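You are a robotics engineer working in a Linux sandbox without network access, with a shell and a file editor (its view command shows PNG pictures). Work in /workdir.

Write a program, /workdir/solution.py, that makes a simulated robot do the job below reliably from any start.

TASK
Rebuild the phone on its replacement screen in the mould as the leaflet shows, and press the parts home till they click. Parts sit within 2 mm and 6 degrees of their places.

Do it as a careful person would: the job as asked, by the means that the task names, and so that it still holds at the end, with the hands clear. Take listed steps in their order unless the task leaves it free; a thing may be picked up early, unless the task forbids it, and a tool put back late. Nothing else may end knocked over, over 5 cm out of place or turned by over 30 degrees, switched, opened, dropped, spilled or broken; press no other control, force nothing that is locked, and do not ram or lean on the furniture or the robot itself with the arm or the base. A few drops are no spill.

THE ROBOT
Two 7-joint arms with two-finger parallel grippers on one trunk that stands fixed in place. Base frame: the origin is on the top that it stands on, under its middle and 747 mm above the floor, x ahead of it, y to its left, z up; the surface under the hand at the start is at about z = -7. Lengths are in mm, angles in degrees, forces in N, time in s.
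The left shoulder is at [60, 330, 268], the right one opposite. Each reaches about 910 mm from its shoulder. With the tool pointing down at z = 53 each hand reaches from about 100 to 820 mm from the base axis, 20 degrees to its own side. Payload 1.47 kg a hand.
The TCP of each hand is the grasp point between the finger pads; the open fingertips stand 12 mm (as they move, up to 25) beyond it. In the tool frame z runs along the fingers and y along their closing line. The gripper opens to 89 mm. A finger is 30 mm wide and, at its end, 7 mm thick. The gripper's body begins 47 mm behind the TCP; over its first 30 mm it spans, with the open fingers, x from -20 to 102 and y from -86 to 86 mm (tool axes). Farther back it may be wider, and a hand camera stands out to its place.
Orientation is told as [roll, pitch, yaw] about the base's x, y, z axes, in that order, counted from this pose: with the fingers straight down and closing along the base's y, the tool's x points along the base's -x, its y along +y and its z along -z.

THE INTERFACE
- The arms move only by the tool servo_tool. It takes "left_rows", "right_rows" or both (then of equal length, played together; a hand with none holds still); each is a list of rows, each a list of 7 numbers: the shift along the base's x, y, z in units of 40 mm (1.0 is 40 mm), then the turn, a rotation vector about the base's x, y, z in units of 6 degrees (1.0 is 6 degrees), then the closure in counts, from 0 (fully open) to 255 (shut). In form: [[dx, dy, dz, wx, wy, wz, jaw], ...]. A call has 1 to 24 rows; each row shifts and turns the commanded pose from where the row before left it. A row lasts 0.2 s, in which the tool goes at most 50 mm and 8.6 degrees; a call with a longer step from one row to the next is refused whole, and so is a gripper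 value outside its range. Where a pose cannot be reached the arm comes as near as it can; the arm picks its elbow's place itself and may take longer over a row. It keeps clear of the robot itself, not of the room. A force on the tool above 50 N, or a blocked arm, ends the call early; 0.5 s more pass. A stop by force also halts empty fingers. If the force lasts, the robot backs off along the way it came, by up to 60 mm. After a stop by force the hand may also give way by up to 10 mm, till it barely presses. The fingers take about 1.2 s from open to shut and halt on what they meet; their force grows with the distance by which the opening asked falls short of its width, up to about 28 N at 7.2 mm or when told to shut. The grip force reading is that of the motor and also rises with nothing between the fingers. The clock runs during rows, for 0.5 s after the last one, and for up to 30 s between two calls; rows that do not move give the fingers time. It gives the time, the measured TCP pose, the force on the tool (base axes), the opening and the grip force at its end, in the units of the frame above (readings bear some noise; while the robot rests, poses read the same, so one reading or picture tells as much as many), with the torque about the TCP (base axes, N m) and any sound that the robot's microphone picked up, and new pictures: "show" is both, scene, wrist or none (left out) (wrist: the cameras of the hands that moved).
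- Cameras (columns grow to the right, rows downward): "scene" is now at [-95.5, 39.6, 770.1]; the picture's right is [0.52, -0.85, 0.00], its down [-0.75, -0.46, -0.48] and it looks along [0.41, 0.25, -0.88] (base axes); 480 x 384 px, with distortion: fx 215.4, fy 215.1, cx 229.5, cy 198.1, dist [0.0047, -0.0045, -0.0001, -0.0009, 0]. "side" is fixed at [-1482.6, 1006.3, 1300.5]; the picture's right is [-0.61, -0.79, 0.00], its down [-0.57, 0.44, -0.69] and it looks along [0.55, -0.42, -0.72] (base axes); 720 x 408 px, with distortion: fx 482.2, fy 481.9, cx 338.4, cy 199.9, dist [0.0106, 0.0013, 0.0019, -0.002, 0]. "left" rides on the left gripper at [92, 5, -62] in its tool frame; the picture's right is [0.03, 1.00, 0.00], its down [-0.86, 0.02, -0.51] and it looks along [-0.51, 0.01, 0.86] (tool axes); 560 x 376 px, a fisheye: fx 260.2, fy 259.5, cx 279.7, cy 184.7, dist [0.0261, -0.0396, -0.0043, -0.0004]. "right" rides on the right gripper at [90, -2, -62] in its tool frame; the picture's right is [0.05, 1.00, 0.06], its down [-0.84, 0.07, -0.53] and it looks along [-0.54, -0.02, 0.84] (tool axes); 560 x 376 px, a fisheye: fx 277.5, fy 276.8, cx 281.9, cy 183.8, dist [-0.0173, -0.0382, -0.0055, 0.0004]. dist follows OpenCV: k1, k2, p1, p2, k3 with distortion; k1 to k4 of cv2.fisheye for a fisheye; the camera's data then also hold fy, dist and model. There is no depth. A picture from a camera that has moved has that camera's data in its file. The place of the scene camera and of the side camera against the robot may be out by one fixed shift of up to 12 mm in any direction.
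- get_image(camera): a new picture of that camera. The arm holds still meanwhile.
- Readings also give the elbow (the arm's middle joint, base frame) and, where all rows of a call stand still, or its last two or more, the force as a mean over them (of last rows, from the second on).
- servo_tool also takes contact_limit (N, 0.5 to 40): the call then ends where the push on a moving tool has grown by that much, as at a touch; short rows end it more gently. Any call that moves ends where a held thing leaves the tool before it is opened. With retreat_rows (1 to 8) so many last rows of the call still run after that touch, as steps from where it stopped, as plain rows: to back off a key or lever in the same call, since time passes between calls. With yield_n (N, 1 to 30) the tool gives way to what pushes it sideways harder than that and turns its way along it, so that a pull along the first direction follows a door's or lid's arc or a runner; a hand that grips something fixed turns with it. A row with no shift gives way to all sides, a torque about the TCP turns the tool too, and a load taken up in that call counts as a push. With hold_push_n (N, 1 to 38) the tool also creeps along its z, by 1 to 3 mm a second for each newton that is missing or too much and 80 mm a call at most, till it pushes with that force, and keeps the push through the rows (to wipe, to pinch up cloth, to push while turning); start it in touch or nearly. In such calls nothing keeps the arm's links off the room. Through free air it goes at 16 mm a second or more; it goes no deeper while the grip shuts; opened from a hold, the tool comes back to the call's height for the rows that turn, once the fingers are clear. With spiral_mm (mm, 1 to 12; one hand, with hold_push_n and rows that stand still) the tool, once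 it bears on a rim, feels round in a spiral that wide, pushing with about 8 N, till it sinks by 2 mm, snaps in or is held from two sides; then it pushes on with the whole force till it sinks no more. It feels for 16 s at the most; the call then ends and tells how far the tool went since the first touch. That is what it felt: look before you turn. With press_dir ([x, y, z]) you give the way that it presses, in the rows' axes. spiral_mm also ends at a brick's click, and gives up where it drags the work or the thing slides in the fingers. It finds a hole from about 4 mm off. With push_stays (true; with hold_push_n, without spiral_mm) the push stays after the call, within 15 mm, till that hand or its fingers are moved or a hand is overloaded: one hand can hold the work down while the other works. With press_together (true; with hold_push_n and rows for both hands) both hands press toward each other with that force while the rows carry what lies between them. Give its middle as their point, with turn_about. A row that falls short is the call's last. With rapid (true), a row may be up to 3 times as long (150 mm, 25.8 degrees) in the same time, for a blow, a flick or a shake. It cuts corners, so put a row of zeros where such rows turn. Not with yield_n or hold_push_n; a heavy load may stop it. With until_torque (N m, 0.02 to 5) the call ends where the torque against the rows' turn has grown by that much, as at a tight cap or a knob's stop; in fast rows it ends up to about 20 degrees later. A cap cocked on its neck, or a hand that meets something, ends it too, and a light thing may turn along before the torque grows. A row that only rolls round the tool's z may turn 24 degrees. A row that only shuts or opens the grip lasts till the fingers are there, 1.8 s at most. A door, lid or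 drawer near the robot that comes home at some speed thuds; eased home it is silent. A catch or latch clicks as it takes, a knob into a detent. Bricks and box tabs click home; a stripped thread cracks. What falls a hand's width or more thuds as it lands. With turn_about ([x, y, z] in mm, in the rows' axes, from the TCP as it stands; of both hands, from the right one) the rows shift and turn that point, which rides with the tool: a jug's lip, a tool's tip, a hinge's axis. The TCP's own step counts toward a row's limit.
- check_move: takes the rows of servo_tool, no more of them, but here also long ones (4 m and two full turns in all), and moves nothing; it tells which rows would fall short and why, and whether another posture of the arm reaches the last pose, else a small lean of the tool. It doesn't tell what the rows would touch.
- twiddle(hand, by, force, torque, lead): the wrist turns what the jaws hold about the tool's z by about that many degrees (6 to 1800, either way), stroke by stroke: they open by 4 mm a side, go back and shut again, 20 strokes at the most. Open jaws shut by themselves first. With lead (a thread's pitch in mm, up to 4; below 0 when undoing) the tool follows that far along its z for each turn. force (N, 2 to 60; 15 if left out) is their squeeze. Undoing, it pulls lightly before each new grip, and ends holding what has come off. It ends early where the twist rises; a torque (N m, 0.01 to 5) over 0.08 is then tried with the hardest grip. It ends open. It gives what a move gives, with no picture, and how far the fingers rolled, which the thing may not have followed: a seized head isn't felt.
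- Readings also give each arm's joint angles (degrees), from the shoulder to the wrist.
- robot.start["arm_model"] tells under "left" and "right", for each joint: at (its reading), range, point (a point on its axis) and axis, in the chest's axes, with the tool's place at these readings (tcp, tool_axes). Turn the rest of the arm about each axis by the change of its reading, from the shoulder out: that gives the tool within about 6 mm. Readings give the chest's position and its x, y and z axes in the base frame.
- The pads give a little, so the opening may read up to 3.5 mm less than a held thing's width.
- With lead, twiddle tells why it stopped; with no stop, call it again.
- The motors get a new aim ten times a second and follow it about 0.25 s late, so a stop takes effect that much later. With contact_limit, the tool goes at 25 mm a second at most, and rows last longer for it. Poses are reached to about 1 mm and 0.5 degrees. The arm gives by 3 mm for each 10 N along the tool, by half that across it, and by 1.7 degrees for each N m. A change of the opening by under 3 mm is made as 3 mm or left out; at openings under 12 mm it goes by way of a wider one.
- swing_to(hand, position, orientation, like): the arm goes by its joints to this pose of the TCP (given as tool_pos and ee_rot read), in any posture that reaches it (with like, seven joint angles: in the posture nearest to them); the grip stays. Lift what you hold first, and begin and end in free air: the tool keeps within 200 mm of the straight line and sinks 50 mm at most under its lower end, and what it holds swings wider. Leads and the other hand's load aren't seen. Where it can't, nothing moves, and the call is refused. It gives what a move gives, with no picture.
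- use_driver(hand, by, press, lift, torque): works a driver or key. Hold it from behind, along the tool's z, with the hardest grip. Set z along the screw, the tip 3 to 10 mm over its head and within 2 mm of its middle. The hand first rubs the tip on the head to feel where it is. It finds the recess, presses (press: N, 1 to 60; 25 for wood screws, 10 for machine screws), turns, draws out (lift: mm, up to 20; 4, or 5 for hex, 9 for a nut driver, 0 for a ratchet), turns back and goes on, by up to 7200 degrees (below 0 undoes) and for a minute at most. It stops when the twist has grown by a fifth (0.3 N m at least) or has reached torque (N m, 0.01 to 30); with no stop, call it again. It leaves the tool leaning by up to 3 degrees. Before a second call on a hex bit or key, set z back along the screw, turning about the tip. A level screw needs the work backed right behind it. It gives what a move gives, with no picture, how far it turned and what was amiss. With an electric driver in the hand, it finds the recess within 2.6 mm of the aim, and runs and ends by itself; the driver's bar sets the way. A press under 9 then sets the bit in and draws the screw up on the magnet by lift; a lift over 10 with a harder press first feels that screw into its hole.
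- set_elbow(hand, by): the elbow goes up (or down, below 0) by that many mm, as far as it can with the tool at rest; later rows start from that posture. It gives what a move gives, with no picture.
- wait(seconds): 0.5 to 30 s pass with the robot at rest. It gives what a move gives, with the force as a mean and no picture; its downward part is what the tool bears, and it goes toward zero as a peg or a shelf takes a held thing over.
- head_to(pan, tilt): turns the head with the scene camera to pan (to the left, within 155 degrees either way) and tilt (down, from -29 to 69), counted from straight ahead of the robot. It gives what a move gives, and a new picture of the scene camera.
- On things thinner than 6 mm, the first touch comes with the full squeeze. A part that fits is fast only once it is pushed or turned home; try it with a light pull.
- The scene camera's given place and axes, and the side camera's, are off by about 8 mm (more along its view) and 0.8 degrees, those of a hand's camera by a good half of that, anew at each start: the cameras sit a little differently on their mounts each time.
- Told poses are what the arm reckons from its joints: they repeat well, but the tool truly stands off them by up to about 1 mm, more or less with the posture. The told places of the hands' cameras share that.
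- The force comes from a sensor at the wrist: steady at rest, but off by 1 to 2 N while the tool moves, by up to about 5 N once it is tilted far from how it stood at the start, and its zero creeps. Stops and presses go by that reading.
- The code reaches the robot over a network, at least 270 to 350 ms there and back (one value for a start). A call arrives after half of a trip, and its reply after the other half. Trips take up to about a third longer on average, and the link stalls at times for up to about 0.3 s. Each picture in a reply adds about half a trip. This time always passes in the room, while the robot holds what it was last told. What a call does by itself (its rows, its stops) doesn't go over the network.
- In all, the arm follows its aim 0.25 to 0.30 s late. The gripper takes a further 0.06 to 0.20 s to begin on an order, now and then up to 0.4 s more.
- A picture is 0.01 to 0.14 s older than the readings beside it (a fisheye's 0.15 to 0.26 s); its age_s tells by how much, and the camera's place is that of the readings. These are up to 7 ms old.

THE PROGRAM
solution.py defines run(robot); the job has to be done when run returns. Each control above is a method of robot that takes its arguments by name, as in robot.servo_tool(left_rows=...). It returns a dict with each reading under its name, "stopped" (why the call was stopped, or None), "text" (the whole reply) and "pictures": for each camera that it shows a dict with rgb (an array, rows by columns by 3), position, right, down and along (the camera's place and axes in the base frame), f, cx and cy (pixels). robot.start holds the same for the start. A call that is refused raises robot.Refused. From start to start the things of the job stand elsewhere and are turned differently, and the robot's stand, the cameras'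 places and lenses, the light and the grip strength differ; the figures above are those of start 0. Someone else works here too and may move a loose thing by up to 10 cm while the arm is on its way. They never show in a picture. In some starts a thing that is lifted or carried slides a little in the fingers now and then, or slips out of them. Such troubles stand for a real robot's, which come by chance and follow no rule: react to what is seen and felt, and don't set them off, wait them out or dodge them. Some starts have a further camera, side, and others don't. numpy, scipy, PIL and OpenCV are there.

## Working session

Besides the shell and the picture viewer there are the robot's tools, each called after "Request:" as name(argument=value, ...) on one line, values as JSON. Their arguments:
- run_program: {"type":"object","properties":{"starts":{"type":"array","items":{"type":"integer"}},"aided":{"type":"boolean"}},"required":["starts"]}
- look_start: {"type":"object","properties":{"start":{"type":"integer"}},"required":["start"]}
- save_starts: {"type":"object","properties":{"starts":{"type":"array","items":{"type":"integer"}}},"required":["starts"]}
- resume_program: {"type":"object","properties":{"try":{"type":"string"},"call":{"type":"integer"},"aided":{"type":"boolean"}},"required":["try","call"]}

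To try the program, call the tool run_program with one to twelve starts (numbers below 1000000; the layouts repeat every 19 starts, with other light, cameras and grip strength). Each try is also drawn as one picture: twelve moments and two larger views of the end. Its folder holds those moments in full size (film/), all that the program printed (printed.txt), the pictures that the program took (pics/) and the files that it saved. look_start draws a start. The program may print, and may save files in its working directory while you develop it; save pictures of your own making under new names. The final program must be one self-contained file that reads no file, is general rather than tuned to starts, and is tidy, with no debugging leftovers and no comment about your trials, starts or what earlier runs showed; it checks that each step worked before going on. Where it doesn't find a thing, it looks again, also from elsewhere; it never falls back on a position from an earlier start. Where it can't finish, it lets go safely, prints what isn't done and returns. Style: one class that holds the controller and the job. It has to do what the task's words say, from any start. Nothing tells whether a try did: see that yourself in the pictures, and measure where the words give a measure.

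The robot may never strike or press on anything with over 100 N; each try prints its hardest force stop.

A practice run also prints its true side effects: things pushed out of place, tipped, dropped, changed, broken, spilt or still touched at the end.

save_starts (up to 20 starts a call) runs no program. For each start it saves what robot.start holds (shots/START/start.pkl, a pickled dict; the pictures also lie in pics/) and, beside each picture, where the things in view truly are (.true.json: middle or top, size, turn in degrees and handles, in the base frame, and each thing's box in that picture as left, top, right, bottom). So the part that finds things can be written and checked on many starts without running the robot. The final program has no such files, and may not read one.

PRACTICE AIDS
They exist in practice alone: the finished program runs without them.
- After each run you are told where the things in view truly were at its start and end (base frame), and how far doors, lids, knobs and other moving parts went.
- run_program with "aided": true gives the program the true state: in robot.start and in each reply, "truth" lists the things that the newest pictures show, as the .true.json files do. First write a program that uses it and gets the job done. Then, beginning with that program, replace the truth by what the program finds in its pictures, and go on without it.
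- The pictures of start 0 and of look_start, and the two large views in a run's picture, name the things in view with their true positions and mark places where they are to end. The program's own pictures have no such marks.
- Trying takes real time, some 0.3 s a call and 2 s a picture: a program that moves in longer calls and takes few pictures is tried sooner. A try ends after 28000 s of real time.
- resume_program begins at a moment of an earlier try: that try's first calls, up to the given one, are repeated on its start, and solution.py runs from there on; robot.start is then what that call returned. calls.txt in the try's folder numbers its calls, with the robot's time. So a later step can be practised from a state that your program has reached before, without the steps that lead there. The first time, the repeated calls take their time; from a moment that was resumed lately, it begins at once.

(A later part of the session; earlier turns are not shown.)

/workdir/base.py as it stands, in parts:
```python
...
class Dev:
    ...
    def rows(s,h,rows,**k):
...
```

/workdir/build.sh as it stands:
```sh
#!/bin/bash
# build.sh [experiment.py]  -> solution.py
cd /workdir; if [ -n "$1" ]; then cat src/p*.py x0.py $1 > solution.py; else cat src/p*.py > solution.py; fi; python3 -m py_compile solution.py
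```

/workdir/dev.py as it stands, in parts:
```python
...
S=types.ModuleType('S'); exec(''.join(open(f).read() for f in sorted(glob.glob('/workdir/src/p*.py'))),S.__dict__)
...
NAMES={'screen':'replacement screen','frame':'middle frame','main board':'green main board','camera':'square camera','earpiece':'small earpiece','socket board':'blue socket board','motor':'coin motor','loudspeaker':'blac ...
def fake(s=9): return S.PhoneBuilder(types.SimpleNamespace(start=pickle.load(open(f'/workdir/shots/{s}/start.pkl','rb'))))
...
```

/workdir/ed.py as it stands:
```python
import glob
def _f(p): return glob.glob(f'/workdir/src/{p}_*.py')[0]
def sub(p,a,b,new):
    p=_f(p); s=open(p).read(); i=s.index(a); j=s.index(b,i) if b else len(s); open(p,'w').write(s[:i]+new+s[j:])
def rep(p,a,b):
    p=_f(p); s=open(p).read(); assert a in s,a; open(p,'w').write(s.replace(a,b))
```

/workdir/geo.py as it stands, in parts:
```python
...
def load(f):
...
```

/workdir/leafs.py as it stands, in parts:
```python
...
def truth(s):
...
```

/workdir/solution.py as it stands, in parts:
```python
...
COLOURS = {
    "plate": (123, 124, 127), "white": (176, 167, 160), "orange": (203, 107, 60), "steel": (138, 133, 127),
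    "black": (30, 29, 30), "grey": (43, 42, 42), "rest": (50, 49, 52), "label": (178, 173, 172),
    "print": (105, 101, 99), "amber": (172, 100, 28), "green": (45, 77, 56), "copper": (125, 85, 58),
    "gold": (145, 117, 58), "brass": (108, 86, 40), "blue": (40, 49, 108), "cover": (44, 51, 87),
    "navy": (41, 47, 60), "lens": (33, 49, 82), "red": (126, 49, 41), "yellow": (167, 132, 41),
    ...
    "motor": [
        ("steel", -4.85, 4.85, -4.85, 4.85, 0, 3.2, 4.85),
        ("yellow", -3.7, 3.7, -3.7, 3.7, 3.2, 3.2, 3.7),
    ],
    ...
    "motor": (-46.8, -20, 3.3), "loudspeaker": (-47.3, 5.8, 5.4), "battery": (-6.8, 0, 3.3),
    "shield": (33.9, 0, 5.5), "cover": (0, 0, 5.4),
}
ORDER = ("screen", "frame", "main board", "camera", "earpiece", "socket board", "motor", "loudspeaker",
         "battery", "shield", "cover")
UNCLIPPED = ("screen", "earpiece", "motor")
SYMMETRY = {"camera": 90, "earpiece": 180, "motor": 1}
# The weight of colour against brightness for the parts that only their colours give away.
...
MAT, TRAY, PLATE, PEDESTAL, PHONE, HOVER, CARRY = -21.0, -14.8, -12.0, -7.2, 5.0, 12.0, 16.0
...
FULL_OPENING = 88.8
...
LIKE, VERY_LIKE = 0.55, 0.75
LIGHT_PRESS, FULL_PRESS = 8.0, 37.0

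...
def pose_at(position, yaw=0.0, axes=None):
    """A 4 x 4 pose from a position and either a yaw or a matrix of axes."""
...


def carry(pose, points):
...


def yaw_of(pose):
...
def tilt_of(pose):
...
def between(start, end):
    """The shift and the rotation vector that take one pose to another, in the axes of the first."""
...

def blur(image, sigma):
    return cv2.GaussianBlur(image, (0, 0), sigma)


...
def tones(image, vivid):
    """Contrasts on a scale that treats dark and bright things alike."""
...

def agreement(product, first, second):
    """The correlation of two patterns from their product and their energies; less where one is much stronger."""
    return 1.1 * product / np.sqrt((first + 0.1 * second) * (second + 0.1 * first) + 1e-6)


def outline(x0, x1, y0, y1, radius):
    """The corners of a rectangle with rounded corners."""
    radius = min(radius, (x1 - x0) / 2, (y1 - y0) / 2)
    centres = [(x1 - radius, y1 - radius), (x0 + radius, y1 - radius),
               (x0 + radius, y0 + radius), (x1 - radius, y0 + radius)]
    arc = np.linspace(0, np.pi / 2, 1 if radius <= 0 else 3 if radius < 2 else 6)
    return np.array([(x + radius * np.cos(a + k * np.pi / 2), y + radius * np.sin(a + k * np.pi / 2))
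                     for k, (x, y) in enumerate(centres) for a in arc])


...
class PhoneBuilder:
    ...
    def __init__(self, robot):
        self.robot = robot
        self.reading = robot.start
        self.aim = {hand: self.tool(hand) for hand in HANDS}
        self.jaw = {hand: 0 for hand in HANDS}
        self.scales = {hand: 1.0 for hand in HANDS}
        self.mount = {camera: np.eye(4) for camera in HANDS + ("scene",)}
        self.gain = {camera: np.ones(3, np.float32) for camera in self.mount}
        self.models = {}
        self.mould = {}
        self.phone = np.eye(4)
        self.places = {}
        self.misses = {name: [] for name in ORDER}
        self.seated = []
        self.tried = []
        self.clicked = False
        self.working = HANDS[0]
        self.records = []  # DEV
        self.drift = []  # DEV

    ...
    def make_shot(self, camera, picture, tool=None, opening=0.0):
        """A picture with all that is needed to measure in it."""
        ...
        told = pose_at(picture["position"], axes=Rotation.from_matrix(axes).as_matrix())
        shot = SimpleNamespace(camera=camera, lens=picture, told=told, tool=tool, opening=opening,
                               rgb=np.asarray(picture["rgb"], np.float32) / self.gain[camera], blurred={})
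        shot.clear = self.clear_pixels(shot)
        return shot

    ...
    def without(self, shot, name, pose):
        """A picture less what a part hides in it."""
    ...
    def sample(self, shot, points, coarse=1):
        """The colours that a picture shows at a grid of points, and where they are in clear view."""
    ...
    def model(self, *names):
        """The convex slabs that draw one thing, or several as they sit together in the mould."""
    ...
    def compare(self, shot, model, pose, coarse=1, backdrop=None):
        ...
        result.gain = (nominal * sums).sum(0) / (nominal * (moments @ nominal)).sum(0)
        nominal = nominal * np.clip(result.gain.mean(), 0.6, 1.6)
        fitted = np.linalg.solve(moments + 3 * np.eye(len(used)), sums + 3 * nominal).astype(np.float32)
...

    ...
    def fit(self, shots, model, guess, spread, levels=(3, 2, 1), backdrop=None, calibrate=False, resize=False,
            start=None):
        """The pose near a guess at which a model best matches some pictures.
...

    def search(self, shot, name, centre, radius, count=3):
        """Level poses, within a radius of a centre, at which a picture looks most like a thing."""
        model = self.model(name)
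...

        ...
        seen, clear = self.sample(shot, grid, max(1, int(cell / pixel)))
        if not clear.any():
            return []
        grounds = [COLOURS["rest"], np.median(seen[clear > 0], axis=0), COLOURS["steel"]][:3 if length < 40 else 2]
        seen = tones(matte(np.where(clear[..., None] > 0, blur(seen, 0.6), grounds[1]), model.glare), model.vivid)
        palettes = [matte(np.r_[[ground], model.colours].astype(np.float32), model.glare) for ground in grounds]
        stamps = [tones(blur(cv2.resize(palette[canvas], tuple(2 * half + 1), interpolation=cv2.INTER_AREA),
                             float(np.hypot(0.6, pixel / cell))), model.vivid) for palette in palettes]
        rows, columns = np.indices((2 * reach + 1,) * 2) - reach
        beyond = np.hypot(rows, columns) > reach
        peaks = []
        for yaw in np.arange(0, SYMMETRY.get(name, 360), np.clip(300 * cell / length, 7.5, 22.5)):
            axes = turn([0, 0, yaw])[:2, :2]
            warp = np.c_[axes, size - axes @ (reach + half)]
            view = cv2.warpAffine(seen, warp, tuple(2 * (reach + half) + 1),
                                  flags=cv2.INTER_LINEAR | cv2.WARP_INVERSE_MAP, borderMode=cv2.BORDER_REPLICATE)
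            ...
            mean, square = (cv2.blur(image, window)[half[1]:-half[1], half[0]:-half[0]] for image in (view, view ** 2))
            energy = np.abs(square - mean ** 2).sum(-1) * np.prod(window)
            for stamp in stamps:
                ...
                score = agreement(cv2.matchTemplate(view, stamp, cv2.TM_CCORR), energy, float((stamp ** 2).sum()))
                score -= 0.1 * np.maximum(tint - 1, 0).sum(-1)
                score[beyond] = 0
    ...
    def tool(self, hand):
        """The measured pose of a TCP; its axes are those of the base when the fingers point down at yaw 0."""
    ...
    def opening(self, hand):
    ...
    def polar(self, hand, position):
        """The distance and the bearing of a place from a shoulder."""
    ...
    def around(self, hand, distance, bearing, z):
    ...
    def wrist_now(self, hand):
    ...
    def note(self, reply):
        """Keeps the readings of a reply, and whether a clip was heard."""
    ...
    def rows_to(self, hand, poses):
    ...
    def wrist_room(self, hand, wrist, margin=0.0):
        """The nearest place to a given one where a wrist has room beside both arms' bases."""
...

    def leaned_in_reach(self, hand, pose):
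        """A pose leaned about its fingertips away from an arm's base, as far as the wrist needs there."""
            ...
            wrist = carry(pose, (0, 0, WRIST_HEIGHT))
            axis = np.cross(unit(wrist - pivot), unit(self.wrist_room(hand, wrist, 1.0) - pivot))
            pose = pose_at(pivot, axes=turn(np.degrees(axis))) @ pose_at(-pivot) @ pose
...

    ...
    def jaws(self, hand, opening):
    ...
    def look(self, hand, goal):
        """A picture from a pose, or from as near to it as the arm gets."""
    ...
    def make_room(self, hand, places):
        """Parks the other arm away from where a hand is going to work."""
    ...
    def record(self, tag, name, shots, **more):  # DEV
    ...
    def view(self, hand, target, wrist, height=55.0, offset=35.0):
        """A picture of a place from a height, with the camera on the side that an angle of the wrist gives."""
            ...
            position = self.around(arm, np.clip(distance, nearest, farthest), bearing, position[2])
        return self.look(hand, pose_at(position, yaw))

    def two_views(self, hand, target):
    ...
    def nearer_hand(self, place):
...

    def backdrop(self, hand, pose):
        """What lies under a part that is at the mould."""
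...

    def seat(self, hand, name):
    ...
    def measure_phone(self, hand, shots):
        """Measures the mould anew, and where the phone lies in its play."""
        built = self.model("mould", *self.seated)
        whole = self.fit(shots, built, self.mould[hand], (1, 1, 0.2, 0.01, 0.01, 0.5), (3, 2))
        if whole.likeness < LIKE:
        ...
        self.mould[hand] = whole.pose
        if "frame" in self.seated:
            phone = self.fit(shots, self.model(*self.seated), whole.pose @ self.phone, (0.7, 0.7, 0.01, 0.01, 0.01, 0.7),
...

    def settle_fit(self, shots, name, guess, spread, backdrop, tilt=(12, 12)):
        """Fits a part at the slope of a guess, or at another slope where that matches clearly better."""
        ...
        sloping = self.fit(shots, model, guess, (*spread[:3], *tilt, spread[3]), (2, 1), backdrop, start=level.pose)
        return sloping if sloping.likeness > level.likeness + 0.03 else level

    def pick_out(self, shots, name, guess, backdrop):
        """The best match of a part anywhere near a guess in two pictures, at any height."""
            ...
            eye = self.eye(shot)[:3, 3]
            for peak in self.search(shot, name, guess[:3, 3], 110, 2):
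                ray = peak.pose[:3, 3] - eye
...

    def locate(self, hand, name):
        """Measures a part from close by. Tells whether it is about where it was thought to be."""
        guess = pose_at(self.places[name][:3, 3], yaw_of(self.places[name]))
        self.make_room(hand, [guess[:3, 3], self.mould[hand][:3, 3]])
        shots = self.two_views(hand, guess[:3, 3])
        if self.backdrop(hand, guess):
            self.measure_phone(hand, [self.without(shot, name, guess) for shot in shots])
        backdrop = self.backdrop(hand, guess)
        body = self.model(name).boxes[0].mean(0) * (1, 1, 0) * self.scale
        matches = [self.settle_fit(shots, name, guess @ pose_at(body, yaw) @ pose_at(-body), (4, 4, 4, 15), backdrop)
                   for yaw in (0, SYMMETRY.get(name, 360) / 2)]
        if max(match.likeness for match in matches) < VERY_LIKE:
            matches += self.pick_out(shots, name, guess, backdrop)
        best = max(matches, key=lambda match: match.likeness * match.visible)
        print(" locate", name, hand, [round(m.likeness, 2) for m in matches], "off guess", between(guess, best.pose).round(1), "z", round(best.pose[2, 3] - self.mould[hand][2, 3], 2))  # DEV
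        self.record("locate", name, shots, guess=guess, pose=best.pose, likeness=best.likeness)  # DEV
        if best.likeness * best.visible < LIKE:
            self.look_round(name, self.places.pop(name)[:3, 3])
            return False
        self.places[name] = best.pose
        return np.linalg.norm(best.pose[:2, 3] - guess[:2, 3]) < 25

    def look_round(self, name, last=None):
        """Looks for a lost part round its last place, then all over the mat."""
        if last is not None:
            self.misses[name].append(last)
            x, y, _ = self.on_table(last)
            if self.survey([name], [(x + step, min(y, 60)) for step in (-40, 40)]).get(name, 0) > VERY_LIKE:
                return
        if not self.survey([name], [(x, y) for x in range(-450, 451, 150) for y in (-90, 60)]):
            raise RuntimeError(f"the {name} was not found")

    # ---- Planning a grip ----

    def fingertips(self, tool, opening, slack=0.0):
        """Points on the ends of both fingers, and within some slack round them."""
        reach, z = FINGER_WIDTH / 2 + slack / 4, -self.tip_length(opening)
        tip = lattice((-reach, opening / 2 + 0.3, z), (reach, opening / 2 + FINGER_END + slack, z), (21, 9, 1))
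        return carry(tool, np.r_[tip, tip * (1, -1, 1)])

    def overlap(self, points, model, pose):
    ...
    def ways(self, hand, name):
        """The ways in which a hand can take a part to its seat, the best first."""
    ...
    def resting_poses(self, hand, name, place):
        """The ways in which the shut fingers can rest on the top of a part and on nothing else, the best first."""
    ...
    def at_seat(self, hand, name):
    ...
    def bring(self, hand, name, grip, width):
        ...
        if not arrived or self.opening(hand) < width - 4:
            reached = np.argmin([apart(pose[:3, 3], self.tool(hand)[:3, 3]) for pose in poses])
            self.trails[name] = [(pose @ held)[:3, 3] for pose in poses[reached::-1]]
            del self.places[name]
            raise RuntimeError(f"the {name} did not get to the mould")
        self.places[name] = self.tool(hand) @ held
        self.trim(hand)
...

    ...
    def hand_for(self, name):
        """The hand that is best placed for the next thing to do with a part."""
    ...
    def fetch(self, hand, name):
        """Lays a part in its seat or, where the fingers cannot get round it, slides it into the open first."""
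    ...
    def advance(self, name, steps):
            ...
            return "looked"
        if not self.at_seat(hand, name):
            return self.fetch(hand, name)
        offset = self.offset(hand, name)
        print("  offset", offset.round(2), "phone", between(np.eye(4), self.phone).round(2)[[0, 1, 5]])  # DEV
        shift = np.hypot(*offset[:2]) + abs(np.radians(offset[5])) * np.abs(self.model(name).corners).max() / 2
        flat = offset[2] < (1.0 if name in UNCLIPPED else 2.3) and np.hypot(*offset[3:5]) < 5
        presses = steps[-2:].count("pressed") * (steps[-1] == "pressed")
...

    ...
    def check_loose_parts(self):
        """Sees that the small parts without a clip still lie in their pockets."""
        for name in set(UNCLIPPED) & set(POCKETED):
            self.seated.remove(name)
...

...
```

```bash
cd /workdir && grep -n "survey" src_ctx4/*.py | head; ls; cat u24.py; cat rec.py; cat t6.py; cat dev.py
```

```text
src_ctx4/p5_find.py:95:    def survey(self, names, spots):
src_ctx4/p5_find.py:105:            self.record("survey", None, [shot], centre=centre)  # DEV
src_ctx4/p5_find.py:111:        if names: print("survey", {n: (round(best[n], 2), *self.places[n][:2, 3].round().astype(int).tolist(), round(yaw_of(self.places[n]))) for n in best})  # DEV
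src_ctx4/p5_find.py:189:            if self.survey([name], [(x + step, min(y, 60)) for step in (-40, 40)]).get(name, 0) > VERY_LIKE:
src_ctx4/p5_find.py:191:        if not self.survey([name], [(x, y) for x in range(-450, 451, 150) for y in (-90, 60)]):
src_ctx4/p6_job.py:324:            self.survey(ORDER, [(x, 0) for x in (-370, -200, 200, 370)])
__pycache__
ba1.py
base.py
build.sh
cal9.pkl
cand1.pkl
cand2.5.pkl
d2.py
dev.py
e.py
e1.py
e2.py
e3.py
e4.py
e5.py
e6.py
e7.py
e8.py
e9.py
e_collect.py
ed.py
fin.py
fits.pkl
gains.pkl
geo.py
kin.py
lay.py
leafs.py
lg.sh
moulds.pkl
o1.txt
o2.txt
pics
rec.py
runs
rv.py
rw.py
sh.py
shots
solution.py
src
src_ctx3
src_ctx4
start0
summ.py
t1.py
t2.py
t3.py
t4.py
t5.py
t6.py
t7.py
t8.py
t9.py
tz.py
u1.py
u10.py
u11.py
u12.py
u13.py
u14.py
u15.py
u16.py
u17.py
u18.py
u19.py
u2.py
u20.py
u21.py
u22.py
u23.py
u24.py
u25.py
u3.py
u4.py
u5.py
u6.py
u7.py
u8.py
u9.py
v
x0.py
x1.py
from rec import *
A=records('036_start2'); ims=[]; n='shield'; P=S.pose_at((273,-49,-4),-89)
for i in (81,82,88,89):
    r=A[i]; B,shots=restore(r); c=r.get('centre',r.get('guess',P)[:3,3])
    for s in shots:
        m=B.fit([s],B.model(n),P,(2,2,.01,.01,.01,3),(2,1),B.backdrop(r['hand'],P))
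        print(i,round(m.likeness,2),round(m.visible,2),[(round(p.score,2),*p.pose[:2,3].round().tolist()) for p in B.search(s,n,c,170 if i>81 else 110,5)])
        q=B.project(s,P[:3,3]).round().astype(int); h=70; ims.append(cv2.resize(np.pad(gam(s.rgb*(.5+.5*s.clear[...,None])),((h,h),(h,h),(0,0)))[q[1]:q[1]+2*h,q[0]:q[0]+2*h],None,fx=1.6,fy=1.6))
save('a',grid(ims,5))
from dev import *
_G=pickle.load(open('/workdir/gains.pkl','rb'))
def records(run):
    d=sorted(glob.glob(f'/workdir/runs/{run}*'))[0]; R=pickle.load(open(d+'/records.pkl','rb'))
    idx={}
    for f in sorted(glob.glob(d+'/pics/*.json')):
        if 'true' not in f: idx.setdefault(tuple(np.round(json.load(open(f))['position'],1)),[]).append(f[:-5]+'.png')
    keys=list(idx); K=np.array(keys)
    for r in R:
        r['dir']=d; r.setdefault('gain',_G.get((run,r['hand']),np.ones(3)))
        for s in r['shots']:
            dd=np.linalg.norm(K-np.array(s['lens']['position']),axis=1); s['files']=[f for k in np.flatnonzero(dd<0.3) for f in idx[keys[k]]]
    return R
_B=fake(9)
def restore(r):
    B=_B; h=r['hand']; B.mount[h]=r['mount'].copy(); B.scales={k:r['scale'] for k in S.HANDS}; B.mould={k:r['mould'].copy() for k in S.HANDS}; B.phone=r['phone'].copy(); B.seated=list(r['seated']); B.working=h; B.gain[h]=np.float32(r['gain'])
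    shots=[]
    for s in r['shots']:
        for f in s['files']:
            rgb=cv2.imread(f)[...,::-1]
            if int(rgb.sum())==s['total']: break
        else: raise KeyError('picture missing')
        shots.append(B.make_shot(h,dict(s['lens'],rgb=rgb.copy()),s['tool'],s['opening']))
    return B,shots
from leafs import *
MM=pickle.load(open('moulds.pkl','rb'))
for s in map(int,sys.argv[1:]):
    T=truth(s); B=fake(s); B.mould={h:MM[s].copy() for h in S.HANDS}; B.scale=T['middle frame']['size'][0]/120
    for h in S.HANDS: B.aim[h]=S.pose_at(B.around(h,300,0,470))
    B.places={k:S.pose_at([*T[n]['centre'][:2],MM[s][2,3]-7.2],T[n]['yaw']) for k,n in NAMES.items() if n in T}
    o=[]; t=time.time()
    for n in S.ORDER:
        if n in B.places:
            h=B.hand_for(n); B.working=h; w=B.ways(h,n)
            if not w or any(w[0].note[k] for k in (0,3,4,6,7)): o.append('%s %s '%(n[:4],h[0])+('%.0f: g%d p%d r%d f%g c%g t%d'%(w[0].cost,w[0].note[0],*w[0].note[3:]) if w else 'NONE'))
            del B.places[n]
        B.seated.append(n)
    print(s,'%.0fs'%(time.time()-t),' | '.join(o).replace(' p0','').replace(' r0','').replace(' c0 ',' ').replace(' g0',''))
import glob,types,sys,time,os
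from geo import *
np.set_printoptions(precision=2,suppress=True,linewidth=200)
S=types.ModuleType('S'); exec(''.join(open(f).read() for f in sorted(glob.glob('/workdir/src/p*.py'))),S.__dict__)
from scipy.spatial.transform import Rotation as Rot
def shot_of(B,f,h):
    p=pickle.load(open(f,'rb')); r=p['read']
    tool=S.pose_at(r[h+'_tool_pos'],axes=Rot.from_euler('xyz',r[h+'_ee_rot'],degrees=True).as_matrix())
    s=B.make_shot(h,p,tool,r[h+'_gripper_width']); s.truth=p.get('truth'); return s
def pp(P): return np.r_[P[:3,3],Rot.from_matrix(P[:3,:3]).as_euler('xyz',degrees=True)]
def viz(m,z=2,g=1.3):
    a=m.seen*(0.5+0.5*m.clear[...,None])*g; e=128+3*(m.seen-m.drawn)*m.clear[...,None]
    return cv2.resize(np.clip(np.hstack([a,m.drawn*g,e]),0,255).astype(np.uint8),None,fx=z,fy=z,interpolation=cv2.INTER_CUBIC)
NAMES={'screen':'replacement screen','frame':'middle frame','main board':'green main board','camera':'square camera','earpiece':'small earpiece','socket board':'blue socket board','motor':'coin motor','loudspeaker':'black loudspeaker','battery':'flat battery','shield':'steel shield','cover':'blue rear cover'}
def fake(s=9): return S.PhoneBuilder(types.SimpleNamespace(start=pickle.load(open(f'/workdir/shots/{s}/start.pkl','rb'))))
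def cam(B,s): E=B.eye(s); return dict(s.lens,position=E[:3,3],right=E[:3,0],down=E[:3,1],along=E[:3,2])
def gam(im,g=.65): return (255*(np.clip(im,0,255)/255.)**g).astype(np.uint8)
```

```bash
cd /workdir && cat > /tmp/e1.py <<'EOF'
import sys; sys.path.insert(0,'/workdir')
from ed import *
rep('p1b','"shield": (33.9, 0, 5.5)','"shield": (33.9, 0, 6.0)')
rep('p1b','SYMMETRY = {','POCKETED = ("camera", "earpiece", "motor")\nSYMMETRY = {')
rep('p1b','LIGHT_PRESS, FULL_PRESS = 8.0, 37.0','SLIDE_PRESS, LIGHT_PRESS, FULL_PRESS = 5.0, 8.0, 37.0')
rep('p1','4.85, 0, 3.2, 4.85','4.85, 0, 3, 4.85')
rep('p1','3.7, 3.2, 3.2, 3.7','3.7, 3, 3, 3.7')
rep('p2','def blur(image','''def levelled(pose):
    return pose_at(pose[:3, 3], yaw_of(pose))


def apart(first, second):
    """The distance between two places, seen from above."""
    return float(np.hypot(first[0] - second[0], first[1] - second[1]))


def blur(image''')
sub('p2','def agreement(','def outline','''def changes(now, then):
    """Where a picture shows colours that an earlier one from the same place did not show close by."""
    now, then = (tones(blur(image, 1.0), 3.0) for image in (now, then))
    return np.maximum(cv2.erode(then, None) - now, now - cv2.dilate(then, None)).max(-1) > 0.9


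def agreement(cross, first, second):
    """The correlation of two patterns from their product and their energies; less where one is much stronger."""
    return 1.1 * cross / np.sqrt((first + 0.1 * second) * (second + 0.1 * first) + 1e-6)


''')
rep('p2','''        self.misses =''','''        self.stands = {}
        self.album = []
        self.close_shots = []
        self.last_seen = {name: 0 for name in ORDER}
        self.trails = {name: [] for name in ORDER}
        self.misses =''')
rep('p3','''opening=opening,
                               rgb=''','''opening=opening, dimmest=0.6,
                               rgb=''')
rep('p3','np.clip(result.gain.mean(), 0.6, 1.6)','np.clip(result.gain.mean(), shot.dimmest, 1.6)')
rep('p3','''radius, count=3):
        """Level poses, within a radius of a centre, at which a picture looks most like a thing."""''','''radius, count=3, earlier=None):
        """Level poses, within a radius of a centre, at which a picture looks most like a thing.

        Places that have changed since an earlier picture get a bonus.
        """''')
rep('p3','''        if not clear.any():
            return []
        grounds = [COLOURS["rest"], np.median(seen[clear > 0], axis=0), COLOURS["steel"]][:3 if length < 40 else 2]
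''','''        if not clear.any():
            return []
        then, known = self.sample(earlier or shot, grid, max(1, int(cell / pixel)))
        news = changes(seen, then) * clear * known
        colourfulness = np.ptp(seen[clear > 0], axis=-1)
        mat = np.median(seen[clear > 0][colourfulness >= np.percentile(colourfulness, 80)], axis=0)
        grounds = [COLOURS["rest"], mat, COLOURS["steel"]][:3 if length < 55 else 2]
''')
sub('p3','            view = cv2.warpAffine(seen','            energy =','''            view, fresh = (cv2.warpAffine(image, warp, tuple(2 * (reach + half) + 1), borderMode=cv2.BORDER_REPLICATE,
                                          flags=cv2.INTER_LINEAR | cv2.WARP_INVERSE_MAP) for image in (seen, news))
            mean, square, fresh = (cv2.blur(image, window)[half[1]:-half[1], half[0]:-half[0]]
                                   for image in (view, view ** 2, fresh))
            bonus = 0.3 * np.minimum(fresh / (0.08 if length < 20 else 0.3), 1)
''')
rep('p3','''        peaks = []
''','''        window, peaks = tuple(2 * half + 1), []
''')
sub('p3','                score -= 0.1 * np.max',None,'''                score += bonus - 0.1 * np.maximum(tint - 1, 0).sum(-1)
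                score[beyond] = 0
                top = (score == cv2.dilate(score, np.ones((9, 9)))) & (score > 0.3)
                for value, extra, column, row in sorted(zip(score[top], bonus[top], columns[top], rows[top]))[-count:]:
                    pose = pose_at(centre + np.r_[axes @ (column, row) * cell, 0], yaw)
                    peaks.append(SimpleNamespace(pose=pose, score=float(value), bonus=float(extra)))
        found = []
        for peak in sorted(peaks, key=lambda peak: -peak.score):
            if len(found) < count and all(apart(peak.pose[:3, 3], other.pose[:3, 3]) > length / 3 for other in found):
                found.append(peak)
        return found
''')
rep('p4','def leaned_in_reach(self, hand, pose):','def leaned_in_reach(self, hand, pose, margin=1.0):')
rep('p4','self.wrist_room(hand, wrist, 1.0)','self.wrist_room(hand, wrist, margin)')
rep('p5','''        return self.look(hand, pose_at(position, yaw))
''','''        shot = self.look(hand, pose_at(position, yaw))
        self.album.append(SimpleNamespace(hand=hand, picture=shot.lens, tool=shot.tool, opening=shot.opening,
                                          centre=np.array(target), radius=45 + 0.7 * height))
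        return shot
''')
sub('p5','    def survey(','    def backdrop(','''    def overview(self, x, y):
        """A picture from high over a spot on the table."""
        centre = carry(self.mould[self.working], (x, y, PEDESTAL))
        hand = self.nearer_hand(centre)
        self.make_room(hand, [centre])
        self.jaws(hand, FULL_OPENING)
        wrist = 0 if self.polar(hand, centre)[0] < 250 else self.wrist_now(hand).clip(-80, 80)
        return self.view(hand, centre, wrist, 170, -10)

    def survey(self):
        """Looks over the trays on both sides of the mould, and notes where each part lies."""
        best = {name: 0.4 for name in ORDER}
        for x in (-370, -200, 200, 370):
            shot, page = self.overview(x, 0), self.album[-1]
            self.record("survey", None, [shot], centre=page.centre)  # DEV
            for name in ORDER:
                for peak in self.search(shot, name, page.centre, page.radius, 1) if best[name] < 0.88 else ():
                    if peak.score > best[name]:
                        best[name], self.places[name] = peak.score, peak.pose
        for name, place in self.places.items():
            self.stands[name], self.trails[name], self.last_seen[name] = place, [place[:3, 3]], len(self.album)
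        print("survey", {n: (round(best[n], 2), *self.places[n][:2, 3].round().astype(int).tolist(), round(yaw_of(self.places[n]))) for n in self.places})  # DEV

''')
rep('p5','(1, 1, 0.2, 0.01','(1, 1, 0.3, 0.01')
sub('p5','        if "frame" in self.seated:','    def settle_fit','''        if "frame" in self.seated and len(shots) > 1:
            phone = self.fit(shots, self.model(*self.seated), whole.pose @ self.phone,
                             (0.7, 0.7, 0.01, 0.01, 0.01, 0.7), (2, 1), (self.model("mould"), whole.pose))
            if phone.visible > 0.4 and phone.likeness > LIKE:
                self.phone = np.linalg.inv(whole.pose) @ phone.pose

''')
rep('p5','level.likeness + 0.03','level.likeness + 0.02')
rep('p5','guess[:3, 3], 110, 2)','guess[:3, 3], 30, 2)')
sub('p5','    def locate(',None,'''    def locate(self, hand, name):
        """Measures a part from close by. Tells whether it is about where it was thought to be."""
        last = self.places.pop(name)
        guess, middle = levelled(last), last[:3, 3]
        self.make_room(hand, [middle, self.mould[hand][:3, 3]])
        shots = self.close_shots = self.two_views(hand, middle)
        if self.backdrop(hand, guess):
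            self.measure_phone(hand, [self.without(shot, name, guess) for shot in shots])
        backdrop = self.backdrop(hand, guess)
        body = self.model(name).boxes[0].mean(0) * (1, 1, 0) * self.scale
        guesses = [guess, guess @ pose_at(body, SYMMETRY.get(name, 360) / 2) @ pose_at(-body), last]
        matches = [self.settle_fit(shots, name, pose, (4, 4, 4, 15), backdrop)
                   for pose in guesses[:2 + (tilt_of(last) > 6)]]
        if max(match.likeness for match in matches) < VERY_LIKE:
            matches += self.pick_out(shots, name, guess, backdrop)
        best = max(matches, key=lambda match: match.likeness * match.visible - apart(match.pose[:3, 3], middle) / 300)
        print(" locate", name, hand, [round(m.likeness, 2) for m in matches], "off guess", between(guess, best.pose).round(1), "z", round(best.pose[2, 3] - self.mould[hand][2, 3], 2))  # DEV
        self.record("locate", name, shots, guess=guess, pose=best.pose, likeness=best.likeness)  # DEV
        if best.likeness * best.visible < LIKE:
            self.misses[name].append(middle)
            return False
        self.places[name] = best.pose
        return apart(best.pose[:3, 3], middle) < 25

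    def second_looks(self, name):
        """Pictures of where a lost part may be, each with its page and, if there is one, the same view before."""
        pages = self.album[:self.last_seen[name]]
        numbers = []
        for point in self.trails[name]:
            numbers += [k for k, page in enumerate(pages) if apart(page.centre, point) < page.radius - 10][:-3:-1]
        numbers += [k for k, page in enumerate(pages) if page.radius > 150][:4]
        for page in (pages[k] for k in dict.fromkeys(numbers)):
            earlier = self.make_shot(page.hand, page.picture, page.tool, page.opening)
            for other in (*self.seated, name):
                earlier = self.without(earlier, other, self.stands.get(other, self.seat(page.hand, other)))
            self.make_room(page.hand, [page.centre])
            self.jaws(page.hand, np.clip(page.opening, 0, FULL_OPENING))
            yield self.look(page.hand, page.tool), page, earlier
        for x, y in product(range(-450, 451, 150), (-90, 60)):
            yield self.overview(x, y), self.album[-1], None

    def look_round(self, name):
        """Looks for a lost part back along its way and then all over the mat, less choosy with each picture."""
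        best = 0.3
        for count, (shot, page, earlier) in enumerate(self.second_looks(name)):
            mould = self.mould[page.hand][:3, 3]
            peaks = self.search(shot, name, np.r_[page.centre[:2], mould[2] + TRAY], page.radius, 4, earlier)
            if apart(page.centre, mould) < page.radius:
                peaks += self.search(shot, name, mould + (0, 0, PHONE), 70, 2, earlier)
            for peak in peaks:
                match = self.settle_fit([shot], name, peak.pose, (4, 4, 4, 12), self.backdrop(page.hand, peak.pose))
                misses = sum(apart(miss, match.pose[:3, 3]) < 20 for miss in self.misses[name])
                score = match.likeness * np.sqrt(match.visible) + peak.bonus - 0.2 * misses
                if score > best:
                    best, self.places[name] = score, match.pose
                    print("   sighting", count, page.hand, round(match.likeness, 2), round(match.visible, 2), round(peak.bonus, 2), misses, match.pose[:3, 3].round(), round(yaw_of(match.pose)))  # DEV
            self.record("again", name, [shot] + [earlier] * bool(earlier), centre=page.centre, radius=page.radius, pose=self.places.get(name))  # DEV
            if best > 0.97 - 0.02 * count:
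                return
        if name not in self.places:
            raise LookupError(f"the {name} was not found")
''')
sub('p6','''        self.tried = []
        if not arrived or''','''            del self.places[name]
            raise RuntimeError(f"the {name} did not get''','''        reached = np.argmin([apart(pose[:3, 3], self.tool(hand)[:3, 3]) for pose in poses])
        self.trails[name] = [(pose @ held)[:3, 3] for pose in poses[reached::-1]]
        self.tried, self.misses[name], self.last_seen[name] = [], [], len(self.album)
        if not arrived or self.opening(hand) < width - 4:
''')
EOF
python3 /tmp/e1.py && ./build.sh && python3 -m pyflakes solution.py 2>&1 | head; cat > t6.py <<'EOF'
from leafs import *
MM=pickle.load(open('moulds.pkl','rb'))
for s in map(int,sys.argv[1:]):
    T=truth(s); B=fake(s); B.mould={h:MM[s].copy() for h in S.HANDS}; B.scales={h:T['middle frame']['size'][0]/120 for h in S.HANDS}
    for h in S.HANDS: B.aim[h]=S.pose_at(B.around(h,300,0,470))
    B.places={k:S.pose_at([*T[n]['centre'][:2],MM[s][2,3]-7.2],T[n]['yaw']) for k,n in NAMES.items() if n in T}; B.stands=dict(B.places)
    o=[]; t=time.time()
    for n in S.ORDER:
        if n in B.places:
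            h=B.hand_for(n); B.working=h; w=B.ways(h,n)
            if not w or any(w[0].note[k] for k in (0,4,5,7)): o.append('%s %s '%(n[:4],h[0])+('%.0f: g%d p%d r%d f%g t%d'%(w[0].cost,w[0].note[0],*w[0].note[4:]) if w else 'NONE'))
            B.places[n]=B.seat(h,n); B.fallen=lambda *a: False; h=B.hand_for(n); r=B.resting_poses(h,n,B.seat(h,n))[0]; del B.fallen
            if r.cost>1.5: o.append('[%s %s q%d c%.0f t%d]'%(n[:4],h[0],r.key[3],r.cost,S.tilt_of(r.pose)))
            del B.places[n]
        B.seated.append(n)
    print(s,'%.0fs'%(time.time()-t),' | '.join(o).replace(' p0','').replace(' r0','').replace(' g0',''))
EOF
nproc; for g in "0 1 2 3 4" "5 6 7 8 9" "10 11 12 13 14" "15 16 17 18"; do OMP_NUM_THREADS=1 python3 t6.py $g & done; wait
```

```text
python3.13: No module named pyflakes
2
15 12s earp r 5: p-9 f3.5 t9 | moto r 7: p-12 r-3 f4.8 t12
16 12s earp r 8: p-15 r3 f3.8 t15 | moto r 7: p-15 f4.4 t15 | loud l 4: g1 p3 f1.7 t3
17 11s scre l 3: f3.1 t4 | fram l 3: f3.1 t4 | sock l 4: f7.7 t4 | loud l 3: f4.4 t4 | batt l 3: f3.5 t5 | cove l 2: f3.1 t4
18 10s scre l 2: g1 f0 t0 | main l 15: g1 p-24 f6.9 t24 | came l 11: p-24 r3 f5.3 t24 | shie l 16: g1 p-24 r-3 f5.9 t24 | cove r 4: g2 p-6 f0 t6
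0 15s moto l 4: f4.3 t1
1 15s cove r 5: p-3 r6 f0 t7
2 8s 
3 13s 
4 8s earp r 4: p-6 f3.2 t6 | sock l 7: r3 f8 t3 | loud l 3: g1 p-3 f1.7 t3
5 9s 
6 11s came l 4: p-3 r-3 f3.9 t4
7 8s scre l 2: g1 p-3 f0 t3
8 24s scre l 6: f9.1 t15 | [scre l q0 c2 t18] | fram l 6: f9.1 t15 | [fram l q0 c2 t18] | main r 6: f9.3 t6 | came r 3: f4.4 t1 | earp r 4: p-3 f3.1 t6 | sock l 7: f11.7 t14 | [sock l q2 c2 t18] | moto l 7: p-3 f7.1 t22 | [moto l q2 c3 t24] | loud l 6: f8.4 t14 | [loud l q2 c2 t18] | batt l 6: f8.4 t15 | [batt l q0 c2 t18] | shie l 6: f6.3 t14 | [shie l q2 c2 t17] | cove l 6: f9.1 t15 | [cove l q0 c2 t18]
9 8s earp r 7: p-15 f4.2 t15 | sock l 7: p-3 r3 f5.5 t4 | moto r 7: p-15 f4.4 t15 | cove l 2: p-6 f0 t6
10 10s scre l 2: g2 p-3 f0 t3 | came r 9: p-21 f4.2 t21 | earp r 9: p-21 f5 t21 | sock r 9: p-18 f5.7 t18 | loud r 3: g1 p3 f1.7 t3 | cove r 6: g1 f0 t0
11 26s scre l 7: f8.5 t14 | [scre l q0 c2 t16] | fram l 7: f8.8 t14 | [fram l q2 c2 t16] | main r 6: f9 t5 | earp r 3: p-3 f3.3 t5 | sock l 7: f11.4 t12 | [sock l q2 c2 t17] | moto l 7: f9.3 t17 | [moto l q2 c3 t23] | loud l 6: f8.1 t12 | [loud l q2 c2 t17] | batt l 6: f8.1 t14 | [batt l q0 c2 t17] | shie l 5: f5.9 t13 | [shie l q2 c2 t16] | cove l 6: f8.5 t14 | [cove l q2 c2 t16]
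12 10s scre r 2: p-3 f0 t3 | came r 11: p-24 f4.4 t24 | earp r 8: p-18 f4.7 t18 | cove l 4: p-12 f0 t12
13 20s scre l 10: g2 p12 f5.2 t16 | [scre l q2 c2 t20] | fram l 10: g2 p-9 f8 t15 | [fram l q2 c2 t20] | main r 5: f8.5 t5 | earp r 3: f4.7 t1 | sock r 10: f11.7 t12 | [sock r q2 c2 t17] | moto r 10: f9.6 t17 | [moto r q2 c6 t23] | loud r 8: g1 f5 t12 | [loud r q2 c2 t17] | batt r 6: f6.4 t10 | [batt r q0 c2 t14] | shie r 3: f2.6 t6 | cove l 9: g2 p9 f7.6 t15 | [cove l q2 c2 t20]
14 4s earp r 5: p-9 f3.5 t9 | sock r 5: p-3 r3 f5.5 t4 | cove l 4: p-12 f0 t12
```

```bash
cd /workdir && cat > /tmp/e2.py <<'EOF'
import sys; sys.path.insert(0,'/workdir')
from ed import *
rep('p6','''        if not self.at_seat(hand, name):
            return self.fetch(hand, name)
''','''        if not self.at_seat(hand, name):
            if set(steps[-4:]) <= {"failed", "slid"}:
                self.misses[name].append(self.places.pop(name)[:3, 3])
                return "looked"
            return self.fetch(hand, name)
''')
rep('p6','for name in set(UNCLIPPED) & set(POCKETED):','for name in sorted(set(UNCLIPPED) & set(POCKETED)):')
EOF
python3 /tmp/e2.py; cat x0.py | head -40; for d in runs/036*; do echo $d $(stat -c %y $d/pics/001* | head -1) $(stat -c %y $d/log.txt); done
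cat > e_drop.py <<'EOF'


class PhoneBuilder(PhoneBuilder):
    cut = False
    dropped = ()

    def bring(self, hand, name, grip, width):
        self.cut = name not in self.dropped
        self.dropped += (name,)
        return super().bring(hand, name, grip, width)

    def play(self, hand, poses, show=None, **options):
        if self.cut:
            self.cut = False
            rng = np.random.default_rng(int(self.reading["clock"] * 10))
            far = [k for k, p in enumerate(poses) if apart(p[:3, 3], poses[0][:3, 3]) > 1 and apart(p[:3, 3], poses[-1][:3, 3]) > 1]
            k = int(rng.integers(far[0], far[-1] + 3))
            rows = self.rows_to(hand, poses[:k + 3])
            for row in rows[k - 1:]:
                row[6] = int(255 * (1 - (self.opening(hand) + 10) / FULL_OPENING))
            if len(rows) > 24:
                self.note(self.robot.servo_tool(**{hand + "_rows": rows[:-24]}))
            self.note(self.robot.servo_tool(**{hand + "_rows": rows[-24:]}))
            self.aim[hand] = self.tool(hand)
            self.jaw[hand] = rows[-1][6]
            print("FORCED DROP", k, len(poses))
            return False
        return super().play(hand, poses, show, **options)
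EOF
cat src/p*.py e_drop.py > solution.py; python3 -m py_compile solution.py
```

```text
import re,pickle
np.set_printoptions(precision=2,suppress=True,linewidth=200)
NAMES={'screen':'replacement screen','frame':'middle frame','main board':'green main board','camera':'square camera','earpiece':'small earpiece','socket board':'blue socket board','motor':'coin motor','loudspeaker':'black loudspeaker','battery':'flat battery','shield':'steel shield','cover':'blue rear cover'}
def pp(P): return np.r_[P[:3,3],Rotation.from_matrix(P[:3,:3]).as_euler('xyz',degrees=True)]
def keep(B,h,name):
    p=dict(B.reading['pictures'][h]); p['truth']=B.reading.get('truth'); p['read']={k:v for k,v in B.reading.items() if k not in('pictures','truth','arm_model')}
    pickle.dump(p,open(f'{name}.pkl','wb'))
TR={}
def truth(B):
    for t in B.reading.get('truth') or []: TR[t['name']]=t
def look(B,h,g,name,height=0):
    B.play(h,B.route(h,g,height)+[g]*4,show='wrist'); keep(B,h,name); truth(B)
    return B.make_shot(h,B.reading['pictures'][h],B.tool(h),B.opening(h))
def jaws(B,h,w):
    B.jaw[h]=int(round(255*(1-w/88.8))); B.play(h,[B.aim[h]]*2)
def go(B,h,r,az,z,w,**k):
    g=pose_at(B.around(h,r,az,z),az+w+180); return B.play(h,B.route(h,g,z)+[g]*2,**k)
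def up(P,dz):
    Q=P.copy(); Q[2,3]+=dz; return Q
runs/036_start0 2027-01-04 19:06:31.927078450 +0000
runs/036_start13 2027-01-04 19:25:10.844197771 +0000
runs/036_start18 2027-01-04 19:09:16.478310266 +0000
runs/036_start2 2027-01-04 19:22:59.648046373 +0000
runs/036_start3 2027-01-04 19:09:13.408658851 +0000
runs/036_start9 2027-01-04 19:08:45.382115844 +0000
stat: cannot statx 'runs/036_start0/pics/001*': No such file or directory
stat: cannot statx 'runs/036_start13/pics/001*': No such file or directory
stat: cannot statx 'runs/036_start18/pics/001*': No such file or directory
stat: cannot statx 'runs/036_start2/pics/001*': No such file or directory
stat: cannot statx 'runs/036_start3/pics/001*': No such file or directory
stat: cannot statx 'runs/036_start9/pics/001*': No such file or directory
```

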